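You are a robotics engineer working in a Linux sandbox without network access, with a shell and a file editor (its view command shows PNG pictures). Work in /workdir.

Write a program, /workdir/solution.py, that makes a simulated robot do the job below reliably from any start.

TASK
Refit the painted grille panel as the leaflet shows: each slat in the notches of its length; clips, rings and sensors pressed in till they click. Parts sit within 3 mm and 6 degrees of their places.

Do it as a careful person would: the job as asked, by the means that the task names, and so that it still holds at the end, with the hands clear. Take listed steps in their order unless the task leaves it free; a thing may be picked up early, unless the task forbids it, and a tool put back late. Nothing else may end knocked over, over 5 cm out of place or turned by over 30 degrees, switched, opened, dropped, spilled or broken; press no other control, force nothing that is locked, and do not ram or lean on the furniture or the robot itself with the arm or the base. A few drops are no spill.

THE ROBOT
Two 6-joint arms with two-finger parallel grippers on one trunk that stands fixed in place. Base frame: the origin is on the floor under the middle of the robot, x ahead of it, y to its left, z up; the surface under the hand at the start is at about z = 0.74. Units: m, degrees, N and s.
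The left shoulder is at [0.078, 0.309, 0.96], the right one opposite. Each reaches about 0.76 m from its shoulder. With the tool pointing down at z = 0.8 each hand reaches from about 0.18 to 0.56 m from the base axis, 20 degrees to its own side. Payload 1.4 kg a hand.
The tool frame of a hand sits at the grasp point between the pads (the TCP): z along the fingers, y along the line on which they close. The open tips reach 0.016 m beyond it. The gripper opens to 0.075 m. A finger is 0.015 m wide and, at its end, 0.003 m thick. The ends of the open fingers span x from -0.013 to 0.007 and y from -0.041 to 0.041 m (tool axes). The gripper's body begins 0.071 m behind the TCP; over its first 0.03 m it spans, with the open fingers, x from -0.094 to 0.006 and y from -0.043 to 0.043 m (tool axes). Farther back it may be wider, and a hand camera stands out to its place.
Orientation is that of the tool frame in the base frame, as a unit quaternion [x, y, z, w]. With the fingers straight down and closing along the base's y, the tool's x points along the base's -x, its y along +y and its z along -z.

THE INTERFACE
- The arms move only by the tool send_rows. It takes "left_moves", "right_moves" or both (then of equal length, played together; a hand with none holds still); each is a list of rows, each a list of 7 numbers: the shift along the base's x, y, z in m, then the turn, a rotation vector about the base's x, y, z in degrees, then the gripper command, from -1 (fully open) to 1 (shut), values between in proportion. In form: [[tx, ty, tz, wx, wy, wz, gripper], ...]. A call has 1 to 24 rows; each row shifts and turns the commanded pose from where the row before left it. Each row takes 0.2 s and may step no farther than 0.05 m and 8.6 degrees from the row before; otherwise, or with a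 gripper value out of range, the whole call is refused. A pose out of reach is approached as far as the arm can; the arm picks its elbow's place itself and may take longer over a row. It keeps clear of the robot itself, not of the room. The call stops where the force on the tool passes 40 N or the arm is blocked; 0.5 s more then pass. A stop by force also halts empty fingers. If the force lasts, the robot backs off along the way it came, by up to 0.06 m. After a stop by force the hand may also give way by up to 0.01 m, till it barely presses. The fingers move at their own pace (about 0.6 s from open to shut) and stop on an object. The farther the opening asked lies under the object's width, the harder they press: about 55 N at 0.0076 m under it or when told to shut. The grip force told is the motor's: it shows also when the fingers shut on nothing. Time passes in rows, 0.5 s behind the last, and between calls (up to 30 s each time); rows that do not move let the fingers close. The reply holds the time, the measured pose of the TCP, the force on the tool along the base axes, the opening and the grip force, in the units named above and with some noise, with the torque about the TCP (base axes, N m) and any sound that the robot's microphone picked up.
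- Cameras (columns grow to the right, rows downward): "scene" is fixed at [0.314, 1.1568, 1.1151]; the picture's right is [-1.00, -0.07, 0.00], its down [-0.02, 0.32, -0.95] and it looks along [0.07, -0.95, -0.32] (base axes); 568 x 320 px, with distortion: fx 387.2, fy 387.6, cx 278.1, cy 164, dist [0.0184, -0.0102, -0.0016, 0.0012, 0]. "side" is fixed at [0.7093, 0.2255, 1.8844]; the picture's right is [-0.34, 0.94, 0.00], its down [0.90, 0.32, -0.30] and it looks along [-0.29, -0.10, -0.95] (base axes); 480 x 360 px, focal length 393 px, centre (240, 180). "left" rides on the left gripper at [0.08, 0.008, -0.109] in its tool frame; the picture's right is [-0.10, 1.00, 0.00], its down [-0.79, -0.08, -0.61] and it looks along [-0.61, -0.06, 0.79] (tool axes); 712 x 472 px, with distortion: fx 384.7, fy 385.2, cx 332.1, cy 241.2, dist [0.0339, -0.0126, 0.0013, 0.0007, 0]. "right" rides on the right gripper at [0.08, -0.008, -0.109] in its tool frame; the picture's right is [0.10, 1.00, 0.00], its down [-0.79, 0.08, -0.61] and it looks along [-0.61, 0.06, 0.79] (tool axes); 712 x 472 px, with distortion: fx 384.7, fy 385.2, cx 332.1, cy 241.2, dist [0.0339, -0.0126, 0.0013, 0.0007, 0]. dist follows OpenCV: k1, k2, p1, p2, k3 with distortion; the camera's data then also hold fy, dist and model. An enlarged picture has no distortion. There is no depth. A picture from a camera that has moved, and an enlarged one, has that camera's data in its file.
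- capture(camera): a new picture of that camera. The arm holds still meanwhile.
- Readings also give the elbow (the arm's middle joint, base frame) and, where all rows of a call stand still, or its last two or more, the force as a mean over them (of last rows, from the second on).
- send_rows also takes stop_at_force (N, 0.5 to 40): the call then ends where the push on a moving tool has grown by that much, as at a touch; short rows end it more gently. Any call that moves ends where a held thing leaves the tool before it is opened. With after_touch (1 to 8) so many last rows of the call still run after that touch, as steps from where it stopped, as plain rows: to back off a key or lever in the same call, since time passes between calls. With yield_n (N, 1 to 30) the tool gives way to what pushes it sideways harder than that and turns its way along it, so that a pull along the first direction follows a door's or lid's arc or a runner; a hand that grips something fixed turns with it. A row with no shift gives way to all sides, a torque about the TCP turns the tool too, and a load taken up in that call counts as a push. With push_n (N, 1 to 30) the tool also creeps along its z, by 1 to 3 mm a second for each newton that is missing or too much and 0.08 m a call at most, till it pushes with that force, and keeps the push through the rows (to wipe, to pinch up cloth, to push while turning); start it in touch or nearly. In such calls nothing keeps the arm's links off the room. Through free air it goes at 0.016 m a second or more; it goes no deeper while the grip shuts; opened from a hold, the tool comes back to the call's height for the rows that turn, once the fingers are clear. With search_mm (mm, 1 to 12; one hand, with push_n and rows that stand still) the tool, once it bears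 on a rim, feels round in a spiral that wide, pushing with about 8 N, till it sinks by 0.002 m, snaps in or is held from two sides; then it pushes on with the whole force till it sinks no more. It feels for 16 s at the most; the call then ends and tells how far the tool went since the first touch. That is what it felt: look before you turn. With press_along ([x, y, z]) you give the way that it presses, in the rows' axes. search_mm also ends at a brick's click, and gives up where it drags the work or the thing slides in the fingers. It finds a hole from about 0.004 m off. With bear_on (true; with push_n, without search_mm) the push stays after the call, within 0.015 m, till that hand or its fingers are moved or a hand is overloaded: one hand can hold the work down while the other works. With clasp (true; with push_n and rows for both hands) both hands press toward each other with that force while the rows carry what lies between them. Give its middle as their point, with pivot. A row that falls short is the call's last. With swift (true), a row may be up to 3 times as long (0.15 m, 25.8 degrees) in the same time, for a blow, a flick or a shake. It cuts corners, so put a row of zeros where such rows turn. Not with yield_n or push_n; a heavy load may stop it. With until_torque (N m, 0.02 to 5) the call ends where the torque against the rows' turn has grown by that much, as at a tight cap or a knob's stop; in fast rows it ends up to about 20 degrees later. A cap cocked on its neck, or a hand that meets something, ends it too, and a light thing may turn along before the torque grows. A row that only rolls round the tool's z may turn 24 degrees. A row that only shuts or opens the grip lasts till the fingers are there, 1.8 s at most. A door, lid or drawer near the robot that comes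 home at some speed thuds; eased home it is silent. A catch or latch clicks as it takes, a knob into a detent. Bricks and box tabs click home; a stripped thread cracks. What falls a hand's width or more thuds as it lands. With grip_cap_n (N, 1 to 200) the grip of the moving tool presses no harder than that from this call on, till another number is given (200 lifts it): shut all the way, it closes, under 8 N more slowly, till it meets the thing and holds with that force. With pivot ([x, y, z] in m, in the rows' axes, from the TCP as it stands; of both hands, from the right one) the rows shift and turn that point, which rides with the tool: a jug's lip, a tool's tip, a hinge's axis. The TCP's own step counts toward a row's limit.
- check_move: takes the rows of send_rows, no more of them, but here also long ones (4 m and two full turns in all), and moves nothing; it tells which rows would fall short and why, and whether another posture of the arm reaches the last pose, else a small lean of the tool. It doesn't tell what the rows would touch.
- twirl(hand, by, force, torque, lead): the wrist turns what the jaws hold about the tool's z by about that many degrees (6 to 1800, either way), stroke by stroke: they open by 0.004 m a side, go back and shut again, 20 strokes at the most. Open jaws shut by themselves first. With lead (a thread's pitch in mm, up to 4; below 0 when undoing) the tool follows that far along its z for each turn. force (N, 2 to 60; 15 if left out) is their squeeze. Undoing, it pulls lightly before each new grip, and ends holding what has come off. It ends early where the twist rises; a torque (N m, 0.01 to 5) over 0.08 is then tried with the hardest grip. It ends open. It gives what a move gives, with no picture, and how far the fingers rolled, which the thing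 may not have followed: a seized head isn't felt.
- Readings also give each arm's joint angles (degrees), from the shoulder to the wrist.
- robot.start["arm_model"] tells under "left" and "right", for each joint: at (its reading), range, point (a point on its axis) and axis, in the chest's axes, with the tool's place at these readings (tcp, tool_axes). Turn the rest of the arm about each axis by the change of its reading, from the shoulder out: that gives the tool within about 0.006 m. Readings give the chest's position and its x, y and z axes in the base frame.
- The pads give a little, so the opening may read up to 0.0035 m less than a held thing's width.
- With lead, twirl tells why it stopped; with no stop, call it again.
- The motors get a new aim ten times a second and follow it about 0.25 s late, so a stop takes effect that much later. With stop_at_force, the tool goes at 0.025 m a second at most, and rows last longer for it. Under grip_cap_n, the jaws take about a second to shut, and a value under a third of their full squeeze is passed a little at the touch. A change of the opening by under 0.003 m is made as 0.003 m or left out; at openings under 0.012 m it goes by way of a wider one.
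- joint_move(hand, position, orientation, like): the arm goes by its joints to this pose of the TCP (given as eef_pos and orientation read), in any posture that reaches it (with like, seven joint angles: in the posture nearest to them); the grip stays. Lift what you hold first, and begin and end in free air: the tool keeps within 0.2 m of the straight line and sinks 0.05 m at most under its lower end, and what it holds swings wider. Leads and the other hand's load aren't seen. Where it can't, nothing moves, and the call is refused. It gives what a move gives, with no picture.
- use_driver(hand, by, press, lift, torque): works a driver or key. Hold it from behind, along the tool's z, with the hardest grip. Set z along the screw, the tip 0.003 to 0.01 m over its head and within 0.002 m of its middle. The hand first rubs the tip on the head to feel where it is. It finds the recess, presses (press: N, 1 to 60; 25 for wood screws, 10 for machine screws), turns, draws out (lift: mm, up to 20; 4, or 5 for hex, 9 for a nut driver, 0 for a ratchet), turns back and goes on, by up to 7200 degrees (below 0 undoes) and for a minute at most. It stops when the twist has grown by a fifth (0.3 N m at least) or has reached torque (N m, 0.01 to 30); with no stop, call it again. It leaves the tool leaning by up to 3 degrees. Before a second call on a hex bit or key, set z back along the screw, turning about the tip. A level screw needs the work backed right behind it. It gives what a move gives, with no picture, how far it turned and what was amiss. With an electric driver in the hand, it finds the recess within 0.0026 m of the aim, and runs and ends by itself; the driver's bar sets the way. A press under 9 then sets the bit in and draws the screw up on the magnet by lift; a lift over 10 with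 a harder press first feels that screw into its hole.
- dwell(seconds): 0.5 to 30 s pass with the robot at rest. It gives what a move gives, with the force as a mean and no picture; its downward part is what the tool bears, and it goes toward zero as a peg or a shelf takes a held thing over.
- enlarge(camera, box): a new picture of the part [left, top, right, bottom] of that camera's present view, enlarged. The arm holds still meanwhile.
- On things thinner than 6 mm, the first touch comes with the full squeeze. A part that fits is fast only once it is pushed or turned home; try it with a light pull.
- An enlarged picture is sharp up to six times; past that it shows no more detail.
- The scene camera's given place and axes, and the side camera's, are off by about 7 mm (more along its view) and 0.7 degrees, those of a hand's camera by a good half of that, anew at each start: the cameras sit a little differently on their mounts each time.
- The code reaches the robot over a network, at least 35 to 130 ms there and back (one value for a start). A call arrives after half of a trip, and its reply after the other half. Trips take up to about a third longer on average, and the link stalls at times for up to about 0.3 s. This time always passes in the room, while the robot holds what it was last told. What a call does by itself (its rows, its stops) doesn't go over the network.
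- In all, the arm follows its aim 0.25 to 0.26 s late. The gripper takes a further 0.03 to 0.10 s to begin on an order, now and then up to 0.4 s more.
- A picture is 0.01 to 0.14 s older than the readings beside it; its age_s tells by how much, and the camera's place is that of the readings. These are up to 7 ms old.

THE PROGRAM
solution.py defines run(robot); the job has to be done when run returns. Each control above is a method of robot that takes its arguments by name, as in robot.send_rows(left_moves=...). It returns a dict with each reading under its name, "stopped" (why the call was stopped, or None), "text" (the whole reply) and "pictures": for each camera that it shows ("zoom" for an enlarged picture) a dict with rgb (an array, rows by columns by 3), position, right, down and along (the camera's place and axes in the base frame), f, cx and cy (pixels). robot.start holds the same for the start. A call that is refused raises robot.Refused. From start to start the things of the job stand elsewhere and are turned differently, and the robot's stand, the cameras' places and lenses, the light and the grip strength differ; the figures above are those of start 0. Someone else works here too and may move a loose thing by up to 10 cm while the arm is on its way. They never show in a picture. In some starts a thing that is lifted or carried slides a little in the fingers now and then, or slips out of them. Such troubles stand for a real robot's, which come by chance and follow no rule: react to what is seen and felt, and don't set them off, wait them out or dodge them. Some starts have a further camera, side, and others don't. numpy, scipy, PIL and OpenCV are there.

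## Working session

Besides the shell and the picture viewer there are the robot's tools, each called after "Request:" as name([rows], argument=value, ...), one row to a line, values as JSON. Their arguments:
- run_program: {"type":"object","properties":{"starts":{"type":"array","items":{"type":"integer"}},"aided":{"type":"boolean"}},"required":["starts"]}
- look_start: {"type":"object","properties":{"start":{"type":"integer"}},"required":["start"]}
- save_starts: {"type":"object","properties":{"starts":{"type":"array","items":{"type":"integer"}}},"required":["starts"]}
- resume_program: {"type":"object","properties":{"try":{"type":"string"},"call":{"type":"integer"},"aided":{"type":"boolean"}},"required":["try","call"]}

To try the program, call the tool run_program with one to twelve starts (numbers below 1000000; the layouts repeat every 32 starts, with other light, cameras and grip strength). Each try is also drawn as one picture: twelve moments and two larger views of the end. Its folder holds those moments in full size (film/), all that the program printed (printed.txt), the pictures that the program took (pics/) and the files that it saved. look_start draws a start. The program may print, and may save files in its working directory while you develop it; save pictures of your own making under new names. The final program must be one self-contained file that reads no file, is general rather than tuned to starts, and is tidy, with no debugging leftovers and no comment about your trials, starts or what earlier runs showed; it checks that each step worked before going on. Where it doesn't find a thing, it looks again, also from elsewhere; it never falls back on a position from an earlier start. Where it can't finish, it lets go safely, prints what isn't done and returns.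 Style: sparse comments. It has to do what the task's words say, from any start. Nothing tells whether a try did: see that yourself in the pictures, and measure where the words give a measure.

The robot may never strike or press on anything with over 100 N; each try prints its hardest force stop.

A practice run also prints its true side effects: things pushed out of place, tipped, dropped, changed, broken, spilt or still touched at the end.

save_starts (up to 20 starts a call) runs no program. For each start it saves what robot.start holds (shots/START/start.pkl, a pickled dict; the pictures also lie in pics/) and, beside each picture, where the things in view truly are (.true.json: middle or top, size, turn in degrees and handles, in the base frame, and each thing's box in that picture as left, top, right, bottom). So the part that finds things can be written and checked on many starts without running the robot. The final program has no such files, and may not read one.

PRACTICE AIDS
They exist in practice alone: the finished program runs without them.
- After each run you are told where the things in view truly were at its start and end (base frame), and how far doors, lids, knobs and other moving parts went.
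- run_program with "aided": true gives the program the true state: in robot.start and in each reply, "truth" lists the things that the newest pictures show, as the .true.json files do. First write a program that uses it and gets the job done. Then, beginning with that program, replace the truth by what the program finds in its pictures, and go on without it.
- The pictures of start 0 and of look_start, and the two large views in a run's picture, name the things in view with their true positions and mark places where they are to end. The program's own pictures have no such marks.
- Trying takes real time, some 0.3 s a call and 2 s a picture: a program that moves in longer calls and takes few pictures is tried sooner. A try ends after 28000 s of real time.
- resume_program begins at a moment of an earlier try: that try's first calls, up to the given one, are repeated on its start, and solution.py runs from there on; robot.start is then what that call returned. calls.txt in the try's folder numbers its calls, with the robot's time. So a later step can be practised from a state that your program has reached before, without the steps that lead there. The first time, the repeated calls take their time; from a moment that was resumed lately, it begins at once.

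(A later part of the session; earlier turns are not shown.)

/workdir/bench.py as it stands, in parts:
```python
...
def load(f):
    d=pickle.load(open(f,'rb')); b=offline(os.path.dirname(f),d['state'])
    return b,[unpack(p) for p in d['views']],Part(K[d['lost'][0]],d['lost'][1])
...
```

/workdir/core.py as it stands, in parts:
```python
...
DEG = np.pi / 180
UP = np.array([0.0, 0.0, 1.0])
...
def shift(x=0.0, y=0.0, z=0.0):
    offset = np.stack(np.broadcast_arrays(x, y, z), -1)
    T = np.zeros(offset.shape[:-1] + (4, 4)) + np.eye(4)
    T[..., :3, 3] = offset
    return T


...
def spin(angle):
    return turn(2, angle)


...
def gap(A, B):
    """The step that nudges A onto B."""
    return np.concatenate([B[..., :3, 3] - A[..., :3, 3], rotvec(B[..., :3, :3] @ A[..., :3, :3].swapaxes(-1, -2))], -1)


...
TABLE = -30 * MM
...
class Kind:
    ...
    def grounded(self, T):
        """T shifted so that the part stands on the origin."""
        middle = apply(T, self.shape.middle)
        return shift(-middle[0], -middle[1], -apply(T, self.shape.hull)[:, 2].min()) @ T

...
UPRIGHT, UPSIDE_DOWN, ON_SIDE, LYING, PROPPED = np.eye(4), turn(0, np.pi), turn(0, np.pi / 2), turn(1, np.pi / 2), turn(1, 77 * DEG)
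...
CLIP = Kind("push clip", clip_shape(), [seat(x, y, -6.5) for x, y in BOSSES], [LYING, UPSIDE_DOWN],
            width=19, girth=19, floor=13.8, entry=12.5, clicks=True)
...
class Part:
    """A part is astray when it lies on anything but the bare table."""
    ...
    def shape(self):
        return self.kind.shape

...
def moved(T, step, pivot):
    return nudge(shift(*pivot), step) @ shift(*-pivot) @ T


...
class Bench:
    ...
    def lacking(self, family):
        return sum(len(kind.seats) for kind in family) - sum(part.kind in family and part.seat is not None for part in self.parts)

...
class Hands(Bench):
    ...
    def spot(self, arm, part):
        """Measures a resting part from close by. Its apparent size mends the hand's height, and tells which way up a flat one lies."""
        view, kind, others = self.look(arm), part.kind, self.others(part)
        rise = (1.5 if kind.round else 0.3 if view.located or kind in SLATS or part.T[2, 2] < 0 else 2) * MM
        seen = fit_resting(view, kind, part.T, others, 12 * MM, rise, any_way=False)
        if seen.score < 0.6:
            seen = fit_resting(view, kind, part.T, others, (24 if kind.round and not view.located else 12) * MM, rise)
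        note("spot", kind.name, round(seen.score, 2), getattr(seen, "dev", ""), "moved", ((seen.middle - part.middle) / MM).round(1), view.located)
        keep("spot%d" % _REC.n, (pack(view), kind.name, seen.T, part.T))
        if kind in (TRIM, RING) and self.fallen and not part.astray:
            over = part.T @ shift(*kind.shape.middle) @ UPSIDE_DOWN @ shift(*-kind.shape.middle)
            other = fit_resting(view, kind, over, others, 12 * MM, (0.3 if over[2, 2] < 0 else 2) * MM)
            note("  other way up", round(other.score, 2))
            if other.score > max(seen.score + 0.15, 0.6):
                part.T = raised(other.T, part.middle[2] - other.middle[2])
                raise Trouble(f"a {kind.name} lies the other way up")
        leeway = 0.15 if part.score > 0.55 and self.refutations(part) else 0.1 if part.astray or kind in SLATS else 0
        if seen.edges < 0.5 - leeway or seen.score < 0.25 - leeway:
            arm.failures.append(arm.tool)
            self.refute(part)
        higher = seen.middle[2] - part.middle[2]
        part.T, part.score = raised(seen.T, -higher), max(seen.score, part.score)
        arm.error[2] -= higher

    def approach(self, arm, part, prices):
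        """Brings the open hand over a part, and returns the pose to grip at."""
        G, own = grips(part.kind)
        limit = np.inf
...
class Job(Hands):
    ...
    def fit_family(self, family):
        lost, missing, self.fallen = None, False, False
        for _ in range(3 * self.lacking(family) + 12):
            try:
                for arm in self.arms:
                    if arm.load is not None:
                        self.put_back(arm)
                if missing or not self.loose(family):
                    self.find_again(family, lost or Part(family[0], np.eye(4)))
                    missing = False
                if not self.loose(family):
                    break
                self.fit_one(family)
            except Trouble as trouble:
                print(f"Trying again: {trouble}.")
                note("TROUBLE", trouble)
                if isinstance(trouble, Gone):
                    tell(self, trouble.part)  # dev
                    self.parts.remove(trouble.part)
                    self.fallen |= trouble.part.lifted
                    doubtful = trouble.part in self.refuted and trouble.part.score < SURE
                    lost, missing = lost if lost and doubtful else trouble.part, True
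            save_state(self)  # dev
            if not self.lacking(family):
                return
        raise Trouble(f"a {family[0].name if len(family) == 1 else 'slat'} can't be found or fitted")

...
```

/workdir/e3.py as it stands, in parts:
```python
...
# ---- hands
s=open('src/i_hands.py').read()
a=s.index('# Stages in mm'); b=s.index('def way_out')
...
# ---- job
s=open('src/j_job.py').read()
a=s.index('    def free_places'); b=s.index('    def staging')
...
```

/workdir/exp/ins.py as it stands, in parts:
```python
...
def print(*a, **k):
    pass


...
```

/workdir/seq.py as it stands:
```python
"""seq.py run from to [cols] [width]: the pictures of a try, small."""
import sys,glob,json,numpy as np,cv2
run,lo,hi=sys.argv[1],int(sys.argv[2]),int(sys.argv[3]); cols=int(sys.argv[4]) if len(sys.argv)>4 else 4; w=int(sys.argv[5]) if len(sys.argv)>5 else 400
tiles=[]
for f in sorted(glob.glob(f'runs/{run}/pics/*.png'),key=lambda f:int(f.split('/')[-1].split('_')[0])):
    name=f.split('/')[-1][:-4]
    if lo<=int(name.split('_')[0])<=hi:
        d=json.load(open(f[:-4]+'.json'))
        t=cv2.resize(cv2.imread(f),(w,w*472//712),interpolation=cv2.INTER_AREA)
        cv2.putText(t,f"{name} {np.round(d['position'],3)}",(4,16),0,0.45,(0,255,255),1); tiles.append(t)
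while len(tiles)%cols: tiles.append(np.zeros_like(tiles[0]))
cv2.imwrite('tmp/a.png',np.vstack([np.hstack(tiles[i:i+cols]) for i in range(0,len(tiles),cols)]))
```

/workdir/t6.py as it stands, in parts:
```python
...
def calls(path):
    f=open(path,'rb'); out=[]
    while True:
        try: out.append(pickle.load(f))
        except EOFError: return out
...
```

```bash
cd /workdir && rm -rf src_039 && cp -r src src_039 && python3 - <<'EOF'
def sub(path, old, new):
    s = open(path).read()
    assert s.count(old) == 1, (path, old, s.count(old))
    open(path, "w").write(s.replace(old, new))
sub("src/i_hands.py", '''        arm.error[2] -= higher
''', '''        arm.error[2] -= higher
        if kind is CLIP and not part.astray and -0.2 < part.T[2, 2] < 0:
            # The stem of a clip that lies on the table can't slope upwards.
            part.T = moved(part.T, np.r_[0, 0, 0, np.cross(UP, part.T[:3, 2]) * part.T[2, 2]], part.middle)
''')
sub("src/j_job.py", "range(3 * self.lacking(family) + 12)", "range(4 * self.lacking(family) + 16)")
EOF
python3 build.py >/dev/null; python3 - <<'EOF'
from core import *
T=shift(0.1,0.2,TABLE)@spin(0.7)@CLIP.grounded(LYING); p=Part(CLIP,T,1)
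for d in (4,9):
    ax=np.cross(UP,T[:3,2]); q=Part(CLIP,moved(T,np.r_[0,0,0,ax*d*DEG],p.middle),1)
    R=moved(q.T,np.r_[0,0,0,np.cross(UP,q.T[:3,2])*q.T[2,2]],q.middle)
    print(round(q.T[2,2],3),'->',round(R[2,2],4),np.abs(gap(T,R)).max().round(4))
print('stem end z / head z in own frame', CLIP.shape.hull[:,2].min(), CLIP.shape.hull[:,2].max(), np.hypot(*CLIP.shape.hull[CLIP.shape.hull[:,2].argmin(),:2]))
EOF
python3 build.py final && python3 unused.py && diff final_039.py solution.py; cp solution.py final_041.py
```

```text
-0.07 -> -0.0002 0.0002
-0.156 -> -0.0026 0.002
stem end z / head z in own frame 0.0 0.025 0.0018000000000000002
unused ['run']
attrs set()
undefined set()
2497 lines; longest 169 over 140: 19
1983a1984,1986
>         if kind is CLIP and not part.astray and -0.2 < part.T[2, 2] < 0:
>             # The stem of a clip that lies on the table can't slope upwards.
>             part.T = moved(part.T, np.r_[0, 0, 0, np.cross(UP, part.T[:3, 2]) * part.T[2, 2]], part.middle)
2452c2455
<         for _ in range(3 * self.lacking(family) + 12):
---
>         for _ in range(4 * self.lacking(family) + 16):
```

Request:
run_program(starts=[384,386,387,389,390,392,394,395,398,401,408,409])

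```text
start 384: the program ran to its end; ended at 1029 s after 583 calls; force stops 0; side effects: none; picture: runs/041_start384/film.png
truly, at the start (base frame, m): shortest slat middle [0.324, 0.035, 0.751], turned -92.0 degrees; short slat middle [0.247, 0.34, 0.751], turned -87.0 degrees; long slat middle [0.273, 0.088, 0.751], turned -82.0 degrees; longest slat middle [0.329, 0.337, 0.751], turned -95.0 degrees; side trim middle [0.305, 0.647, 0.748], turned -94.0 degrees; fog light middle [0.526, 0.501, 0.757], turned 80.0 degrees; side trim middle [0.367, -0.111, 0.748], turned -84.0 degrees; fog light middle [0.533, -0.104, 0.757], turned 120.0 degrees; fog light ring middle [0.369, 0.512, 0.747], turned 160.0 degrees; fog light ring middle [0.558, -0.294, 0.747], turned -130.0 degrees; parking sensor middle [0.444, 0.494, 0.753], turned 25.0 degrees; parking sensor middle [0.601, 0.463, 0.753], turned 101.0 degrees; push clip middle [0.443, -0.295, 0.749], turned 96.0 degrees; push clip middle [0.607, 0.116, 0.749], turned 87.0 degrees; push clip middle [0.379, -0.156, 0.749], turned -11.0 degrees; push clip middle [0.341, -0.211, 0.749], turned 81.0 degrees
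truly, at the end (base frame, m): shortest slat middle [0.441, 0.201, 0.771], turned -89.0 degrees; short slat middle [0.467, 0.202, 0.771], turned 91.0 degrees; long slat middle [0.493, 0.202, 0.771], turned -89.0 degrees; longest slat middle [0.519, 0.202, 0.771], turned 91.0 degrees; side trim middle [0.48, 0.311, 0.778], turned -75.0 degrees; fog light middle [0.5, 0.383, 0.771], turned -41.0 degrees; side trim middle [0.482, 0.091, 0.778], turned -103.0 degrees; fog light middle [0.504, 0.02, 0.771], turned 152.0 degrees; fog light ring middle [0.5, 0.382, 0.777], turned 160.0 degrees; fog light ring middle [0.504, 0.02, 0.777], turned -101.0 degrees; parking sensor middle [0.434, 0.367, 0.767], turned 25.0 degrees; parking sensor middle [0.438, 0.035, 0.767], turned 102.0 degrees; push clip middle [0.539, 0.078, 0.776], turned 176.0 degrees; push clip middle [0.536, 0.326, 0.776], turned 170.0 degrees; push clip middle [0.424, 0.105, 0.776], turned 160.0 degrees; push clip middle [0.422, 0.296, 0.776], turned -120.0 degrees
Trying again: a long slat isn't where it was.
All parts are fitted.

start 386: the program ran to its end; ended at 1227 s after 792 calls; force stops 0; side effects: none; picture: runs/041_start386/film.png
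truly, at the start (base frame, m): shortest slat middle [0.315, 0.131, 0.751], turned -88.0 degrees; short slat middle [0.257, 0.38, 0.751], turned -101.0 degrees; long slat middle [0.276, 0.022, 0.751], turned -85.0 degrees; longest slat middle [0.35, 0.383, 0.751], turned -87.0 degrees; side trim middle [0.376, 0.61, 0.748], turned 4.0 degrees; fog light middle [0.574, 0.525, 0.757], turned 93.0 degrees; side trim middle [0.577, -0.249, 0.748], turned -70.0 degrees; fog light middle [0.617, 0.31, 0.757], turned 142.0 degrees; fog light ring middle [0.483, 0.575, 0.747], turned -165.0 degrees; fog light ring middle [0.67, 0.021, 0.747], turned -93.0 degrees; parking sensor middle [0.539, 0.721, 0.753], turned -67.0 degrees; parking sensor middle [0.454, 0.663, 0.753], turned -72.0 degrees; push clip middle [0.377, 0.041, 0.749], turned -160.0 degrees; push clip middle [0.594, 0.045, 0.749], turned -137.0 degrees; push clip middle [0.368, 0.11, 0.749], turned 178.0 degrees; push clip middle [0.688, -0.107, 0.749], turned -15.0 degrees
truly, at the end (base frame, m): shortest slat middle [0.441, 0.248, 0.771], turned -90.0 degrees; short slat middle [0.467, 0.249, 0.771], turned -90.0 degrees; long slat middle [0.493, 0.249, 0.771], turned 90.0 degrees; longest slat middle [0.519, 0.249, 0.771], turned -90.0 degrees; side trim middle [0.479, 0.358, 0.778], turned -76.0 degrees; fog light middle [0.5, 0.43, 0.771], turned 84.0 degrees; side trim middle [0.481, 0.139, 0.778], turned -103.0 degrees; fog light middle [0.502, 0.069, 0.771], turned 143.0 degrees; fog light ring middle [0.5, 0.43, 0.777], turned 164.0 degrees; fog light ring middle [0.502, 0.068, 0.777], turned -114.0 degrees; parking sensor middle [0.436, 0.083, 0.767], turned -107.0 degrees; parking sensor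 middle [0.435, 0.415, 0.767], turned 179.0 degrees; push clip middle [0.422, 0.345, 0.776], turned 147.0 degrees; push clip middle [0.536, 0.374, 0.776], turned 174.0 degrees; push clip middle [0.537, 0.125, 0.776], turned 161.0 degrees; push clip middle [0.423, 0.153, 0.776], turned 159.0 degrees
Trying again: a shortest slat isn't in its seat.
Trying again: a push clip can't be put in place with this hold.
Trying again: a push clip was put back.
Trying again: a push clip was put back.
All parts are fitted.

start 387: the program ran to its end; ended at 1124 s after 712 calls; force stops 0; side effects: none; picture: runs/041_start387/film.png
truly, at the start (base frame, m): shortest slat middle [0.358, -0.236, 0.751], turned 172.0 degrees; short slat middle [0.248, 0.105, 0.751], turned -84.0 degrees; long slat middle [0.351, 0.088, 0.751], turned -83.0 degrees; longest slat middle [0.357, 0.377, 0.751], turned 13.0 degrees; side trim middle [0.647, 0.514, 0.748], turned 119.0 degrees; fog light middle [0.617, 0.293, 0.757], turned 179.0 degrees; side trim middle [0.704, -0.276, 0.748], turned 43.0 degrees; fog light middle [0.613, 0.054, 0.757], turned -176.0 degrees; fog light ring middle [0.734, 0.392, 0.747], turned -111.0 degrees; fog light ring middle [0.569, -0.223, 0.747], turned -94.0 degrees; parking sensor middle [0.419, 0.469, 0.753], turned 91.0 degrees; parking sensor middle [0.351, 0.484, 0.753], turned -21.0 degrees; push clip middle [0.564, -0.412, 0.749], turned -106.0 degrees; push clip middle [0.266, -0.301, 0.749], turned -164.0 degrees; push clip middle [0.369, -0.084, 0.749], turned -151.0 degrees; push clip middle [0.307, -0.343, 0.749], turned 159.0 degrees
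truly, at the end (base frame, m): shortest slat middle [0.441, 0.1, 0.771], turned -89.0 degrees; short slat middle [0.467, 0.101, 0.771], turned -89.0 degrees; long slat middle [0.493, 0.101, 0.771], turned -89.0 degrees; longest slat middle [0.519, 0.102, 0.771], turned -89.0 degrees; side trim middle [0.479, 0.21, 0.778], turned 105.0 degrees; fog light middle [0.5, 0.281, 0.771], turned -177.0 degrees; side trim middle [0.482, -0.009, 0.778], turned 77.0 degrees; fog light middle [0.503, -0.08, 0.771], turned 147.0 degrees; fog light ring middle [0.5, 0.282, 0.777], turned -110.0 degrees; fog light ring middle [0.504, -0.08, 0.777], turned 123.0 degrees; parking sensor middle [0.434, 0.266, 0.767], turned 120.0 degrees; parking sensor middle [0.438, -0.066, 0.767], turned -171.0 degrees; push clip middle [0.424, 0.004, 0.776], turned 155.0 degrees; push clip middle [0.422, 0.196, 0.776], turned -168.0 degrees; push clip middle [0.535, 0.226, 0.776], turned -179.0 degrees; push clip middle [0.538, -0.023, 0.776], turned -179.0 degrees
Trying again: a push clip can't be reached as planned.
Trying again: a parking sensor won't go in.
Trying again: a parking sensor was put back.
All parts are fitted.

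start 389: the program ran to its end; ended at 1074 s after 651 calls; force stops 0; side effects: none; picture: runs/041_start389/film.png
truly, at the start (base frame, m): shortest slat middle [0.285, -0.04, 0.751], turned -90.0 degrees; short slat middle [0.213, 0.2, 0.751], turned -91.0 degrees; long slat middle [0.223, -0.035, 0.751], turned -78.0 degrees; longest slat middle [0.275, 0.234, 0.751], turned 88.0 degrees; side trim middle [0.377, 0.599, 0.748], turned -108.0 degrees; fog light middle [0.249, 0.498, 0.757], turned -114.0 degrees; side trim middle [0.326, -0.148, 0.748], turned -180.0 degrees; fog light middle [0.366, -0.409, 0.757], turned 160.0 degrees; fog light ring middle [0.439, 0.405, 0.747], turned 41.0 degrees; fog light ring middle [0.644, -0.298, 0.747], turned -72.0 degrees; parking sensor middle [0.492, 0.504, 0.753], turned -136.0 degrees; parking sensor middle [0.571, 0.398, 0.753], turned -12.0 degrees; push clip middle [0.458, -0.216, 0.749], turned -54.0 degrees; push clip middle [0.287, -0.306, 0.749], turned -9.0 degrees; push clip middle [0.567, -0.178, 0.749], turned -123.0 degrees; push clip middle [0.577, -0.045, 0.749], turned 41.0 degrees
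truly, at the end (base frame, m): shortest slat middle [0.391, 0.101, 0.771], turned -90.0 degrees; short slat middle [0.417, 0.102, 0.771], turned -90.0 degrees; long slat middle [0.443, 0.1, 0.771], turned -90.0 degrees; longest slat middle [0.469, 0.102, 0.771], turned 90.0 degrees; side trim middle [0.429, 0.211, 0.778], turned -75.0 degrees; fog light middle [0.451, 0.282, 0.771], turned -115.0 degrees; side trim middle [0.431, -0.009, 0.778], turned 76.0 degrees; fog light middle [0.453, -0.08, 0.771], turned 159.0 degrees; fog light ring middle [0.451, 0.282, 0.777], turned 43.0 degrees; fog light ring middle [0.453, -0.08, 0.777], turned -66.0 degrees; parking sensor middle [0.385, 0.267, 0.767], turned -137.0 degrees; parking sensor middle [0.387, -0.065, 0.767], turned -113.0 degrees; push clip middle [0.372, 0.197, 0.776], turned -139.0 degrees; push clip middle [0.486, 0.226, 0.776], turned -136.0 degrees; push clip middle [0.487, -0.023, 0.776], turned 165.0 degrees; push clip middle [0.373, 0.005, 0.776], turned 147.0 degrees
Trying again: a push clip isn't where it was.
All parts are fitted.

start 390: the program ran to its end; ended at 1022 s after 600 calls; force stops 0; side effects: none; picture: runs/041_start390/film.png
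truly, at the start (base frame, m): shortest slat middle [0.36, -0.017, 0.751], turned -98.0 degrees; short slat middle [0.368, 0.263, 0.751], turned -88.0 degrees; long slat middle [0.425, 0.037, 0.751], turned -93.0 degrees; longest slat middle [0.295, 0.217, 0.751], turned -88.0 degrees; side trim middle [0.415, 0.609, 0.748], turned -150.0 degrees; fog light middle [0.446, 0.43, 0.757], turned 105.0 degrees; side trim middle [0.499, -0.182, 0.748], turned 92.0 degrees; fog light middle [0.656, 0.107, 0.757], turned -27.0 degrees; fog light ring middle [0.574, 0.56, 0.747], turned 39.0 degrees; fog light ring middle [0.687, -0.198, 0.747], turned -80.0 degrees; parking sensor middle [0.361, 0.423, 0.753], turned -127.0 degrees; parking sensor middle [0.414, 0.319, 0.753], turned 127.0 degrees; push clip middle [0.337, -0.154, 0.749], turned -19.0 degrees; push clip middle [0.415, -0.253, 0.749], turned -102.0 degrees; push clip middle [0.32, -0.239, 0.749], turned -117.0 degrees; push clip middle [0.67, -0.027, 0.749], turned 127.0 degrees
truly, at the end (base frame, m): shortest slat middle [0.491, 0.151, 0.771], turned -90.0 degrees; short slat middle [0.517, 0.151, 0.771], turned 91.0 degrees; long slat middle [0.543, 0.151, 0.771], turned -90.0 degrees; longest slat middle [0.569, 0.152, 0.771], turned -90.0 degrees; side trim middle [0.529, 0.26, 0.778], turned 105.0 degrees; fog light middle [0.55, 0.331, 0.771], turned -156.0 degrees; side trim middle [0.531, 0.04, 0.778], turned 77.0 degrees; fog light middle [0.553, -0.03, 0.771], turned -8.0 degrees; fog light ring middle [0.55, 0.332, 0.777], turned 10.0 degrees; fog light ring middle [0.553, -0.03, 0.777], turned -78.0 degrees; parking sensor middle [0.484, 0.316, 0.767], turned -128.0 degrees; parking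 sensor middle [0.487, -0.016, 0.767], turned -164.0 degrees; push clip middle [0.474, 0.054, 0.776], turned 163.0 degrees; push clip middle [0.588, 0.027, 0.776], turned -168.0 degrees; push clip middle [0.472, 0.246, 0.776], turned -158.0 degrees; push clip middle [0.586, 0.275, 0.776], turned -157.0 degrees
Trying again: a push clip was put back.
All parts are fitted.

start 392: the program ran to its end; ended at 1094 s after 653 calls; force stops 0; side effects: none; picture: runs/041_start392/film.png
truly, at the start (base frame, m): shortest slat middle [0.414, 0.015, 0.751], turned -90.0 degrees; short slat middle [0.328, 0.308, 0.751], turned -87.0 degrees; long slat middle [0.32, 0.02, 0.751], turned -84.0 degrees; longest slat middle [0.384, 0.307, 0.751], turned -100.0 degrees; side trim middle [0.488, 0.505, 0.748], turned -92.0 degrees; fog light middle [0.361, 0.553, 0.757], turned 60.0 degrees; side trim middle [0.369, -0.114, 0.748], turned 0.0 degrees; fog light middle [0.674, -0.163, 0.757], turned 96.0 degrees; fog light ring middle [0.755, 0.365, 0.747], turned -133.0 degrees; fog light ring middle [0.346, -0.303, 0.747], turned -161.0 degrees; parking sensor middle [0.64, 0.489, 0.753], turned -52.0 degrees; parking sensor middle [0.491, 0.665, 0.753], turned -165.0 degrees; push clip middle [0.533, -0.176, 0.749], turned 131.0 degrees; push clip middle [0.425, -0.323, 0.749], turned 71.0 degrees; push clip middle [0.647, 0.019, 0.749], turned -161.0 degrees; clip block middle [0.515, -0.24, 0.748], turned -90.0 degrees
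truly, at the end (base frame, m): shortest slat middle [0.492, 0.151, 0.771], turned -90.0 degrees; short slat middle [0.518, 0.15, 0.771], turned 90.0 degrees; long slat middle [0.544, 0.151, 0.771], turned -90.0 degrees; longest slat middle [0.57, 0.151, 0.771], turned 90.0 degrees; side trim middle [0.531, 0.041, 0.778], turned -104.0 degrees; fog light middle [0.552, 0.331, 0.771], turned 130.0 degrees; side trim middle [0.531, 0.26, 0.778], turned 104.0 degrees; fog light middle [0.553, -0.03, 0.771], turned 87.0 degrees; fog light ring middle [0.553, 0.331, 0.777], turned -4.0 degrees; fog light ring middle [0.553, -0.031, 0.777], turned -143.0 degrees; parking sensor middle [0.487, 0.317, 0.767], turned -60.0 degrees; parking sensor middle [0.487, -0.015, 0.767], turned 156.0 degrees; push clip middle [0.588, 0.275, 0.776], turned -100.0 degrees; push clip middle [0.474, 0.055, 0.776], turned 178.0 degrees; push clip middle [0.588, 0.026, 0.776], turned 153.0 degrees; push clip middle [0.474, 0.246, 0.776], turned 180.0 degrees
Trying again: a push clip isn't where it was.
Trying again: a push clip was put back.
Trying again: a fog light ring can't be reached as planned.
Trying again: a fog light ring was put back.
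All parts are fitted.

start 394: the program ran to its end; ended at 3589 s after 1563 calls; force stops 0; side effects: none; picture: runs/041_start394/film.png
truly, at the start (base frame, m): shortest slat middle [0.381, -0.033, 0.751], turned -92.0 degrees; short slat middle [0.353, 0.282, 0.751], turned 87.0 degrees; long slat middle [0.301, 0.096, 0.751], turned -85.0 degrees; longest slat middle [0.385, 0.29, 0.751], turned -90.0 degrees; side trim middle [0.642, 0.574, 0.748], turned 15.0 degrees; fog light middle [0.426, 0.512, 0.757], turned 118.0 degrees; side trim middle [0.327, -0.224, 0.748], turned 19.0 degrees; fog light middle [0.731, -0.205, 0.757], turned -156.0 degrees; fog light ring middle [0.543, 0.582, 0.747], turned -95.0 degrees; fog light ring middle [0.555, -0.334, 0.747], turned -70.0 degrees; parking sensor middle [0.422, 0.154, 0.753], turned 95.0 degrees; parking sensor middle [0.652, 0.334, 0.753], turned 61.0 degrees; push clip middle [0.425, 0.09, 0.749], turned -99.0 degrees; push clip middle [0.65, 0.057, 0.749], turned -130.0 degrees; push clip middle [0.396, -0.211, 0.749], turned 162.0 degrees; push clip middle [0.491, -0.159, 0.749], turned -123.0 degrees
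truly, at the end (base frame, m): shortest slat middle [0.492, 0.15, 0.771], turned -90.0 degrees; short slat middle [0.518, 0.15, 0.771], turned -90.0 degrees; long slat middle [0.544, 0.15, 0.771], turned -90.0 degrees; longest slat middle [0.57, 0.148, 0.771], turned -90.0 degrees; side trim middle [0.532, 0.259, 0.778], turned -76.0 degrees; fog light middle [0.554, 0.33, 0.771], turned -150.0 degrees; side trim middle [0.531, 0.039, 0.778], turned 76.0 degrees; fog light middle [0.838, -0.174, 0.757], turned -149.0 degrees; fog light ring middle [0.543, 0.582, 0.747], turned -95.0 degrees; fog light ring middle [0.555, -0.334, 0.747], turned -70.0 degrees; parking sensor middle [0.422, 0.154, 0.753], turned 95.0 degrees; parking sensor middle [0.652, 0.334, 0.753], turned 61.0 degrees; push clip middle [0.588, 0.025, 0.776], turned 172.0 degrees; push clip middle [0.588, 0.273, 0.776], turned 156.0 degrees; push clip middle [0.474, 0.053, 0.776], turned 168.0 degrees; push clip middle [0.474, 0.245, 0.776], turned -126.0 degrees
Trying again: a push clip lies askew in the fingers.
Trying again: a push clip was put back.
Trying again: a push clip was put back.
Trying again: a fog light lies askew in the fingers.
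Trying again: a fog light slipped out of the fingers.
Trying again: a fog light isn't where it was.
Trying again: a fog light lay where it couldn't be taken.
Trying again: a fog light lies where it can't be touched.
Trying again: a fog light lies where it can't be touched.
Trying again: a fog light isn't where it was.
Trying again: a fog light lay where it couldn't be taken.
Trying again: a fog light isn't where it was.
Trying again: a fog light isn't where it was.
Trying again: a fog light wasn't gripped.
Trying again: a fog light isn't where it was.
Trying again: a fog light isn't where it was.
Trying again: a fog light isn't where it was.
Trying again: a fog light isn't where it was.
Trying again: a fog light isn't where it was.
Trying again: a fog light lay where it couldn't be taken.
Trying again: a fog light isn't where it was.
Trying again: a fog light wasn't gripped.
Trying again: a fog light lay where it couldn't be taken.
Trying again: a fog light wasn't gripped.
Trying again: a fog light wasn't gripped.
Trying again: a fog light isn't where it was.
Stopped: a fog light can't be found or fitted.
Not fitted: 1 x fog light, 2 x fog light ring, 2 x parking sensor.

start 395: the program ran to its end; ended at 1049 s after 621 calls; force stops 1, the hardest at 46 N; side effects: none; picture: runs/041_start395/film.png
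truly, at the start (base frame, m): shortest slat middle [0.316, -0.019, 0.751], turned -99.0 degrees; short slat middle [0.275, 0.22, 0.751], turned -81.0 degrees; long slat middle [0.262, -0.028, 0.751], turned -84.0 degrees; longest slat middle [0.346, 0.288, 0.751], turned -88.0 degrees; side trim middle [0.669, 0.459, 0.748], turned -3.0 degrees; fog light middle [0.349, 0.472, 0.757], turned 179.0 degrees; side trim middle [0.391, -0.196, 0.748], turned -75.0 degrees; fog light middle [0.617, 0.123, 0.757], turned 81.0 degrees; fog light ring middle [0.549, 0.537, 0.747], turned 97.0 degrees; fog light ring middle [0.412, -0.397, 0.747], turned 6.0 degrees; parking sensor middle [0.454, 0.417, 0.753], turned -174.0 degrees; parking sensor middle [0.47, 0.508, 0.753], turned 135.0 degrees; push clip middle [0.51, -0.206, 0.749], turned 78.0 degrees; push clip middle [0.267, -0.176, 0.749], turned -96.0 degrees; push clip middle [0.321, -0.303, 0.749], turned -166.0 degrees; push clip middle [0.595, -0.003, 0.749], turned 22.0 degrees
truly, at the end (base frame, m): shortest slat middle [0.442, 0.1, 0.771], turned -89.0 degrees; short slat middle [0.467, 0.1, 0.771], turned -89.0 degrees; long slat middle [0.493, 0.101, 0.771], turned -90.0 degrees; longest slat middle [0.519, 0.102, 0.771], turned 90.0 degrees; side trim middle [0.479, 0.211, 0.778], turned -75.0 degrees; fog light middle [0.5, 0.282, 0.771], turned 179.0 degrees; side trim middle [0.481, -0.01, 0.778], turned -104.0 degrees; fog light middle [0.504, -0.08, 0.771], turned 39.0 degrees; fog light ring middle [0.5, 0.282, 0.777], turned 36.0 degrees; fog light ring middle [0.504, -0.08, 0.777], turned 125.0 degrees; parking sensor middle [0.435, 0.266, 0.767], turned -175.0 degrees; parking sensor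 middle [0.438, -0.066, 0.767], turned 100.0 degrees; push clip middle [0.424, 0.004, 0.776], turned 152.0 degrees; push clip middle [0.538, -0.023, 0.776], turned -174.0 degrees; push clip middle [0.422, 0.196, 0.776], turned 168.0 degrees; push clip middle [0.536, 0.226, 0.776], turned -148.0 degrees
Trying again: a short slat won't go in.
Trying again: a short slat was put back.
Trying again: a push clip can't be reached as planned.
All parts are fitted.

start 398: the program ran to its end; ended at 1309 s after 762 calls; force stops 0; side effects: none; picture: runs/041_start398/film.png
truly, at the start (base frame, m): shortest slat middle [0.302, 0.062, 0.751], turned -91.0 degrees; short slat middle [0.327, 0.31, 0.751], turned -85.0 degrees; long slat middle [0.345, 0.026, 0.751], turned 97.0 degrees; longest slat middle [0.402, 0.349, 0.751], turned -106.0 degrees; side trim middle [0.423, 0.599, 0.748], turned 167.0 degrees; fog light middle [0.707, 0.444, 0.757], turned -166.0 degrees; side trim middle [0.335, -0.232, 0.748], turned -165.0 degrees; fog light middle [0.451, -0.321, 0.757], turned -15.0 degrees; fog light ring middle [0.57, 0.626, 0.747], turned -16.0 degrees; fog light ring middle [0.482, -0.144, 0.747], turned 138.0 degrees; parking sensor middle [0.642, 0.277, 0.753], turned 163.0 degrees; parking sensor middle [0.629, 0.485, 0.753], turned 119.0 degrees; push clip middle [0.588, -0.184, 0.749], turned 7.0 degrees; push clip middle [0.739, -0.181, 0.749], turned -161.0 degrees; push clip middle [0.419, 0.027, 0.749], turned 160.0 degrees; push clip middle [0.554, -0.351, 0.749], turned 93.0 degrees
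truly, at the end (base frame, m): shortest slat middle [0.491, 0.151, 0.771], turned -90.0 degrees; short slat middle [0.517, 0.15, 0.771], turned -90.0 degrees; long slat middle [0.543, 0.151, 0.771], turned 90.0 degrees; longest slat middle [0.569, 0.15, 0.771], turned -90.0 degrees; side trim middle [0.53, 0.261, 0.778], turned 104.0 degrees; fog light middle [0.551, 0.331, 0.771], turned -173.0 degrees; side trim middle [0.53, 0.04, 0.778], turned -104.0 degrees; fog light middle [0.553, -0.031, 0.771], turned 83.0 degrees; fog light ring middle [0.551, 0.332, 0.777], turned -36.0 degrees; fog light ring middle [0.553, -0.03, 0.777], turned 170.0 degrees; parking sensor middle [0.487, -0.016, 0.767], turned 164.0 degrees; parking sensor middle [0.485, 0.316, 0.767], turned 101.0 degrees; push clip middle [0.474, 0.054, 0.776], turned 150.0 degrees; push clip middle [0.473, 0.246, 0.776], turned -150.0 degrees; push clip middle [0.588, 0.026, 0.776], turned -172.0 degrees; push clip middle [0.587, 0.275, 0.776], turned 169.0 degrees
Trying again: a shortest slat slipped out of the fingers.
Trying again: a longest slat slipped out of the fingers.
Trying again: a longest slat was put back.
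Trying again: a side trim slipped out of the fingers.
Trying again: a push clip was put back.
Trying again: a parking sensor isn't where it was.
All parts are fitted.

start 401: the program ran to its end; ended at 1015 s after 603 calls; force stops 1, the hardest at 40 N; side effects: none; picture: runs/041_start401/film.png
truly, at the start (base frame, m): shortest slat middle [0.382, 0.083, 0.751], turned -83.0 degrees; short slat middle [0.356, 0.43, 0.751], turned -102.0 degrees; long slat middle [0.333, 0.103, 0.751], turned -90.0 degrees; longest slat middle [0.294, 0.265, 0.751], turned -94.0 degrees; side trim middle [0.484, 0.66, 0.748], turned -7.0 degrees; fog light middle [0.66, 0.67, 0.757], turned -131.0 degrees; side trim middle [0.44, -0.066, 0.748], turned -105.0 degrees; fog light middle [0.601, -0.219, 0.757], turned 116.0 degrees; fog light ring middle [0.681, 0.464, 0.747], turned 131.0 degrees; fog light ring middle [0.578, -0.062, 0.747], turned -11.0 degrees; parking sensor middle [0.77, 0.495, 0.753], turned 4.0 degrees; parking sensor middle [0.354, 0.588, 0.753], turned 109.0 degrees; push clip middle [0.68, -0.126, 0.749], turned 97.0 degrees; push clip middle [0.339, -0.119, 0.749], turned 107.0 degrees; push clip middle [0.363, -0.2, 0.749], turned -79.0 degrees; push clip middle [0.491, -0.219, 0.749], turned -144.0 degrees
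truly, at the end (base frame, m): shortest slat middle [0.491, 0.248, 0.771], turned 91.0 degrees; short slat middle [0.517, 0.248, 0.771], turned -89.0 degrees; long slat middle [0.543, 0.25, 0.771], turned -90.0 degrees; longest slat middle [0.568, 0.249, 0.771], turned -89.0 degrees; side trim middle [0.53, 0.14, 0.778], turned -104.0 degrees; fog light middle [0.55, 0.43, 0.771], turned -168.0 degrees; side trim middle [0.529, 0.359, 0.778], turned -75.0 degrees; fog light middle [0.554, 0.068, 0.771], turned 149.0 degrees; fog light ring middle [0.55, 0.43, 0.777], turned 140.0 degrees; fog light ring middle [0.554, 0.068, 0.777], turned 10.0 degrees; parking sensor middle [0.484, 0.415, 0.767], turned -86.0 degrees; parking sensor middle [0.487, 0.083, 0.767], turned 161.0 degrees; push clip middle [0.586, 0.374, 0.776], turned -158.0 degrees; push clip middle [0.474, 0.153, 0.776], turned -179.0 degrees; push clip middle [0.588, 0.125, 0.776], turned -150.0 degrees; push clip middle [0.472, 0.344, 0.776], turned -162.0 degrees
Trying again: a push clip was put back.
Trying again: a parking sensor lies askew in the fingers.
Trying again: a parking sensor was put back.
All parts are fitted.

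start 408: the program ran to its end; ended at 1028 s after 618 calls; force stops 0; side effects: none; picture: runs/041_start408/film.png
truly, at the start (base frame, m): shortest slat middle [0.36, -0.043, 0.751], turned -90.0 degrees; short slat middle [0.358, 0.222, 0.751], turned 85.0 degrees; long slat middle [0.3, -0.048, 0.751], turned 94.0 degrees; longest slat middle [0.312, 0.277, 0.751], turned -88.0 degrees; side trim middle [0.41, 0.468, 0.748], turned -151.0 degrees; fog light middle [0.699, 0.385, 0.757], turned 136.0 degrees; side trim middle [0.269, -0.32, 0.748], turned -173.0 degrees; fog light middle [0.606, 0.043, 0.757], turned 172.0 degrees; fog light ring middle [0.476, 0.598, 0.747], turned 168.0 degrees; fog light ring middle [0.475, -0.189, 0.747], turned 102.0 degrees; parking sensor middle [0.491, 0.449, 0.753], turned -111.0 degrees; parking sensor middle [0.578, 0.453, 0.753], turned 19.0 degrees; push clip middle [0.352, -0.232, 0.749], turned 146.0 degrees; push clip middle [0.707, -0.211, 0.749], turned 180.0 degrees; push clip middle [0.542, -0.176, 0.749], turned -130.0 degrees; push clip middle [0.401, -0.176, 0.749], turned 5.0 degrees
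truly, at the end (base frame, m): shortest slat middle [0.441, 0.101, 0.771], turned -90.0 degrees; short slat middle [0.468, 0.101, 0.771], turned -90.0 degrees; long slat middle [0.493, 0.102, 0.771], turned 90.0 degrees; longest slat middle [0.519, 0.102, 0.771], turned 90.0 degrees; side trim middle [0.481, 0.211, 0.778], turned -76.0 degrees; fog light middle [0.502, 0.282, 0.771], turned 135.0 degrees; side trim middle [0.482, -0.009, 0.778], turned -104.0 degrees; fog light middle [0.503, -0.079, 0.771], turned 133.0 degrees; fog light ring middle [0.502, 0.282, 0.777], turned 48.0 degrees; fog light ring middle [0.503, -0.08, 0.777], turned -139.0 degrees; parking sensor middle [0.436, 0.267, 0.767], turned -111.0 degrees; parking sensor middle [0.437, -0.065, 0.767], turned 172.0 degrees; push clip middle [0.537, 0.225, 0.776], turned 166.0 degrees; push clip middle [0.538, -0.023, 0.776], turned -165.0 degrees; push clip middle [0.423, 0.197, 0.776], turned 136.0 degrees; push clip middle [0.424, 0.005, 0.776], turned -180.0 degrees
Trying again: a push clip can't be reached as planned.
All parts are fitted.

start 409: the program ran to its end; ended at 1145 s after 730 calls; force stops 0; side effects: none; picture: runs/041_start409/film.png
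truly, at the start (base frame, m): shortest slat middle [0.282, -0.054, 0.751], turned -82.0 degrees; short slat middle [0.219, 0.222, 0.751], turned -94.0 degrees; long slat middle [0.236, -0.044, 0.751], turned -88.0 degrees; longest slat middle [0.283, 0.231, 0.751], turned -91.0 degrees; side trim middle [0.322, 0.235, 0.748], turned 177.0 degrees; fog light middle [0.364, 0.474, 0.757], turned -142.0 degrees; side trim middle [0.269, -0.195, 0.748], turned -96.0 degrees; fog light middle [0.47, -0.205, 0.757], turned 19.0 degrees; fog light ring middle [0.508, 0.427, 0.747], turned 91.0 degrees; fog light ring middle [0.624, -0.26, 0.747], turned 116.0 degrees; parking sensor middle [0.403, 0.403, 0.753], turned 5.0 degrees; parking sensor middle [0.459, 0.566, 0.753], turned 8.0 degrees; push clip middle [0.333, -0.077, 0.751], turned 160.0 degrees; push clip middle [0.441, -0.418, 0.749], turned 165.0 degrees; push clip middle [0.529, -0.297, 0.749], turned -58.0 degrees; push clip middle [0.258, -0.26, 0.749], turned 135.0 degrees
truly, at the end (base frame, m): shortest slat middle [0.391, 0.101, 0.771], turned -89.0 degrees; short slat middle [0.417, 0.101, 0.771], turned -89.0 degrees; long slat middle [0.443, 0.102, 0.771], turned -89.0 degrees; longest slat middle [0.469, 0.102, 0.771], turned -89.0 degrees; side trim middle [0.429, 0.211, 0.778], turned -75.0 degrees; fog light middle [0.449, 0.282, 0.771], turned -140.0 degrees; side trim middle [0.432, -0.009, 0.778], turned -103.0 degrees; fog light middle [0.455, -0.08, 0.771], turned 19.0 degrees; fog light ring middle [0.45, 0.282, 0.777], turned 32.0 degrees; fog light ring middle [0.454, -0.08, 0.777], turned 118.0 degrees; parking sensor middle [0.384, 0.266, 0.767], turned 4.0 degrees; parking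 sensor middle [0.388, -0.066, 0.767], turned -71.0 degrees; push clip middle [0.374, 0.004, 0.776], turned -171.0 degrees; push clip middle [0.485, 0.226, 0.776], turned -140.0 degrees; push clip middle [0.489, -0.023, 0.776], turned -68.0 degrees; clip block middle [0.415, -0.29, 0.748], turned -90.0 degrees
Trying again: a push clip can't be reached as planned.
Trying again: a push clip can't be reached as planned.
Trying again: a push clip was put back.
All parts are fitted.
```

```bash
cd /workdir; cmp solution.py final_041.py && echo is-final; python3 proj.py 041_start409 0.372 0.195 0.78 4 640 9999 && cp tmp/a.png tmp/b1.png; python3 - <<'EOF'
import glob,json,numpy as np
fs=sorted(glob.glob('runs/041_start394/pics/*.json'),key=lambda f:int(f.split('/')[-1].split('_')[0]))
out=[]
for f in fs:
    n=int(f.split('/')[-1].split('_')[0]); d=json.load(open(f))
    if 480<n<760 and 'position' in d: out.append(f.split('/')[-1][:-5].replace('_right','R').replace('_left','L')+' %d %d %d'%tuple((np.array(d['position'])*1000).round()))
print(' | '.join(out))
EOF
ls runs/041_start394/film
```

```text
is-final
484L 486 104 884 | 492L 349 525 913 | 501L 352 525 909 | 504L 456 444 1065 | 507L 375 627 1037 | 509L 314 461 1045 | 511L 353 473 919 | 518L 354 471 910 | 520L 574 258 926 | 534L 558 321 1027 | 536L 433 385 985 | 539R 581 -198 843 | 541R 468 -241 942 | 543R 469 -145 942 | 545R 553 -436 902 | 548R 696 -87 852 | 558R 559 -220 902 | 560R 559 -222 902 | 562R 559 -221 901 | 564R 560 -221 901 | 566R 557 -221 898 | 568R 560 -221 903 | 570R 559 -221 901 | 572R 559 -221 901 | 574R 558 -221 898 | 578L 402 235 1084 | 580L 459 396 1025 | 582L 351 523 1020 | 584L 134 634 1055 | 586L 369 696 1054 | 588L 536 464 1053 | 590L 562 276 1054 | 592L 182 88 1107 | 595R 192 -106 1110 | 597R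 275 -147 1095 | 599R 318 -53 1171 | 601R 527 -133 1072 | 603R 558 -323 1067 | 606R 491 -408 1131 | 608R 517 -506 1078 | 612L 230 546 957 | 615R 559 -219 901 | 617R 558 -221 898 | 619R 560 -221 902 | 622L 403 234 1084 | 624L 458 396 1023 | 626L 351 524 1022 | 628L 133 634 1055 | 630L 368 696 1054 | 632L 535 464 1053 | 634L 562 276 1053 | 636L 183 88 1108 | 640R 189 -106 1110 | 642R 279 -147 1097 | 644R 315 -53 1172 | 646R 529 -132 1071 | 648R 558 -323 1068 | 651R 492 -407 1132 | 653R 519 -505 1078 | 655R 557 -222 901 | 657R 559 -222 900 | 659R 559 -222 900 | 662L 530 254 1070 | 665L 484 444 1008 | 669L 516 310 1071 | 672L 526 12 976 | 674L 364 71 1020 | 677R 415 -148 982 | 679R 558 -221 900 | 681R 560 -222 902 | 683R 558 -221 898 | 686L 94 546 1078 | 689L 346 620 1017 | 691L 177 727 1112 | 693L 288 749 1055 | 695L 392 594 1111 | 697L 224 456 1102 | 699L 495 94 1066 | 701L 542 274 1065 | 704R 318 -240 1097 | 706R 375 -226 1128 | 708R 190 -108 1111 | 710R 432 -71 1126 | 712R 558 -321 1070 | 715R 409 -130 1045 | 717R 484 -402 1132 | 719R 521 -505 1079 | 721R 556 -222 899 | 723R 560 -222 901 | 725R 558 -220 901 | 729L 528 254 1072 | 732L 485 444 1010 | 735L 516 309 1068 | 738L 526 12 978 | 740L 364 72 1021 | 743R 415 -147 982 | 747L 549 202 879 | 750R 557 -220 902 | 752R 558 -221 898 | 754R 560 -221 903 | 757L 378 371 1079 | 759L 245 356 1102
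00_0s.png
01_57s.png
02_169s.png
03_281s.png
04_545s.png
05_848s.png
06_1185s.png
07_1476s.png
08_2026s.png
09_2504s.png
10_3267s.png
11_3589s.png
```

View /workdir/tmp/b1.png

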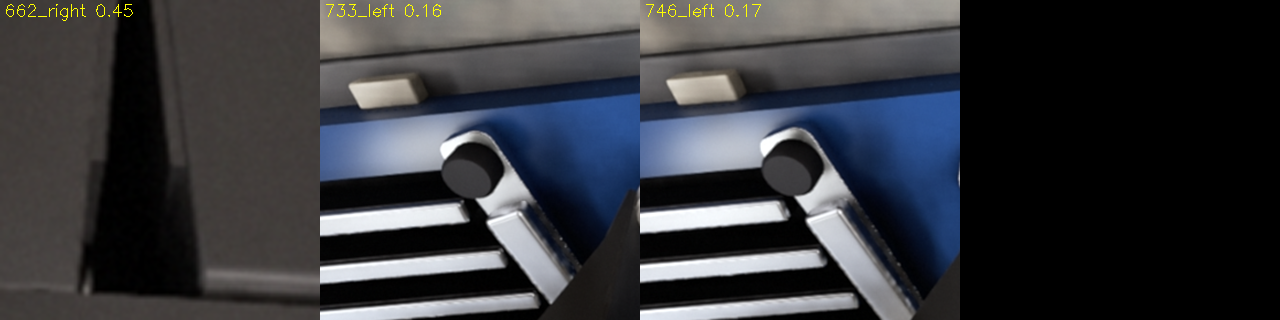

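```bash
cd /workdir && python3 seq.py 041_start394 490 562 5 320; python3 - <<'EOF'
import glob,json,numpy as np
print(open('runs/041_start394/calls.txt').read().splitlines()[470:505:3])
EOF
```

```text
['471 836.4 s capture', '474 843.0 s send_rows', '477 845.4 s send_rows', '480 852.1 s send_rows', '483 856.1 s send_rows', '486 859.0 s capture', '489 867.5 s send_rows', '492 874.3 s send_rows', '495 876.1 s capture', '498 893.0 s send_rows', '501 894.9 s send_rows', '504 902.2 s send_rows']
```

View /workdir/tmp/a.png

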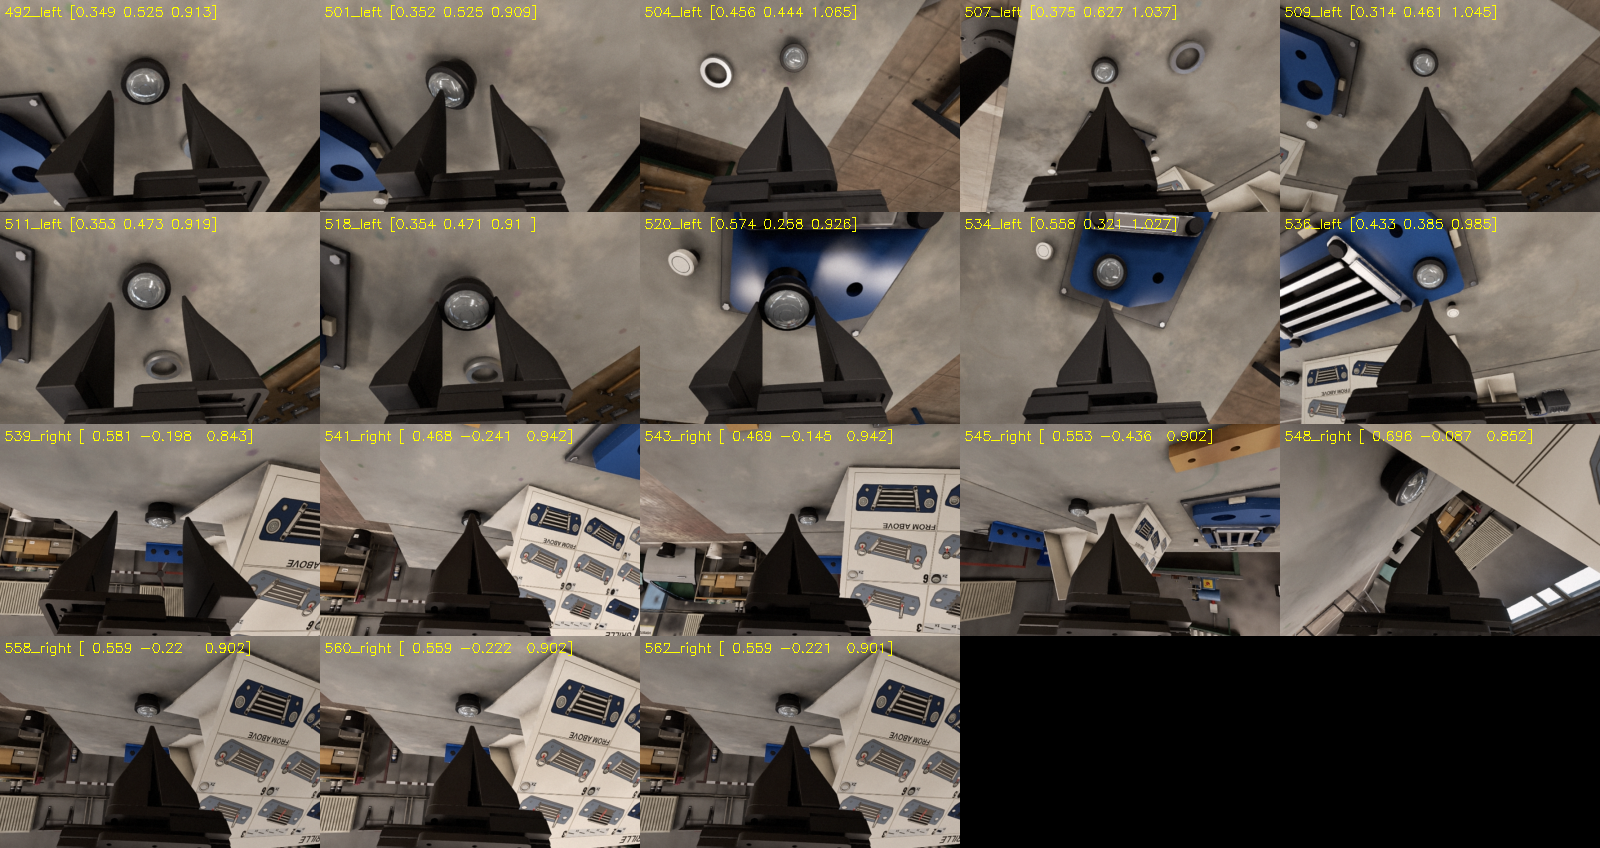

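```bash
cd /workdir && python3 - <<'EOF'
import glob
pics=sorted(int(f.split('/')[-1].split('_')[0]) for f in glob.glob('runs/041_start394/pics/*.png') if '/000_' not in f)
calls=[int(l.split()[0]) for l in open('runs/041_start394/calls.txt') if 'capture' in l]
print(len(pics),len(calls),[(p,c) for p,c in zip(pics,calls) if 534<=p<=560])
EOF
grep -n "def pushings" -A24 src/h_grasp.py | cut -d- -f2- | cut -c1-180; cat > solution.py <<'EOF'
def run(robot):
    print([l for l in robot.start["text"].splitlines() if l.startswith("right") and any(w in l for w in ("eef", "orient", "joint", "contact"))])
EOF
```

```text
557 557 [(534, 486), (536, 488), (539, 491), (541, 493), (543, 495), (545, 497), (548, 499), (558, 509), (560, 511)]
120:def pushings(arm, part, relief, dragging):
    """The cost and pose at which the arm's fingertips bear best on a part's top, and their opening. A ring is dragged by its hole."""
    ring = part.kind is RING
    opening = 45 * MM * (ring and not dragging)
    yaw, tilt, lean = grid(np.arange(36) * 10, np.arange(-15, 36 + 20 * dragging, 5), span(54 * dragging, 6)).T * DEG
    G = tool_turn(0.0, tilt)
    G[:, 0, 3] = -(G[:, 0, 0] * (-0.5 + np.clip(tilt / (2 * DEG), -5, 5)) + G[:, 0, 2] * 16) * MM
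    G[:, 2, 3] = -apply(G, TIP_CORNERS)[..., 2].min(1)
    height = part.corners[:, 2].max() - 8 * MM * (ring and dragging)
    poses = shift(*apply(part.T, part.kind.girth * UP)[:2], height) @ spin(yaw) @ turn(0, lean) @ G
    cost = berth(arm, poses, opening, relief) + (tilt ** 2 + lean ** 2) / ((15 + 15 * dragging) * DEG) ** 2
    return *best_of(cost, poses), opening


def squared(kind, hold):
    """A part's pose in the tool frame once the pads have centred it and turned it square to them."""
    if kind.round:
        R = turn_onto(hold[:3, 2], hold[:3, 2] * (1, 0, 1))
    else:
        face = hold[:3, 1 + np.abs(hold[1, 1:3]).argmax()]
        R = turn_onto(face, face * (0, 1, 0))
    hold = shift(*PADS) @ pose(R) @ shift(*-PADS) @ hold
    hold = hold @ spin(np.arctan2(-hold[1, 0], hold[1, 1]) if kind.round else np.pi * (hold[0, 0] > 0))
    return shift(0, -apply(hold, kind.shape.middle)[1], 0) @ hold
```

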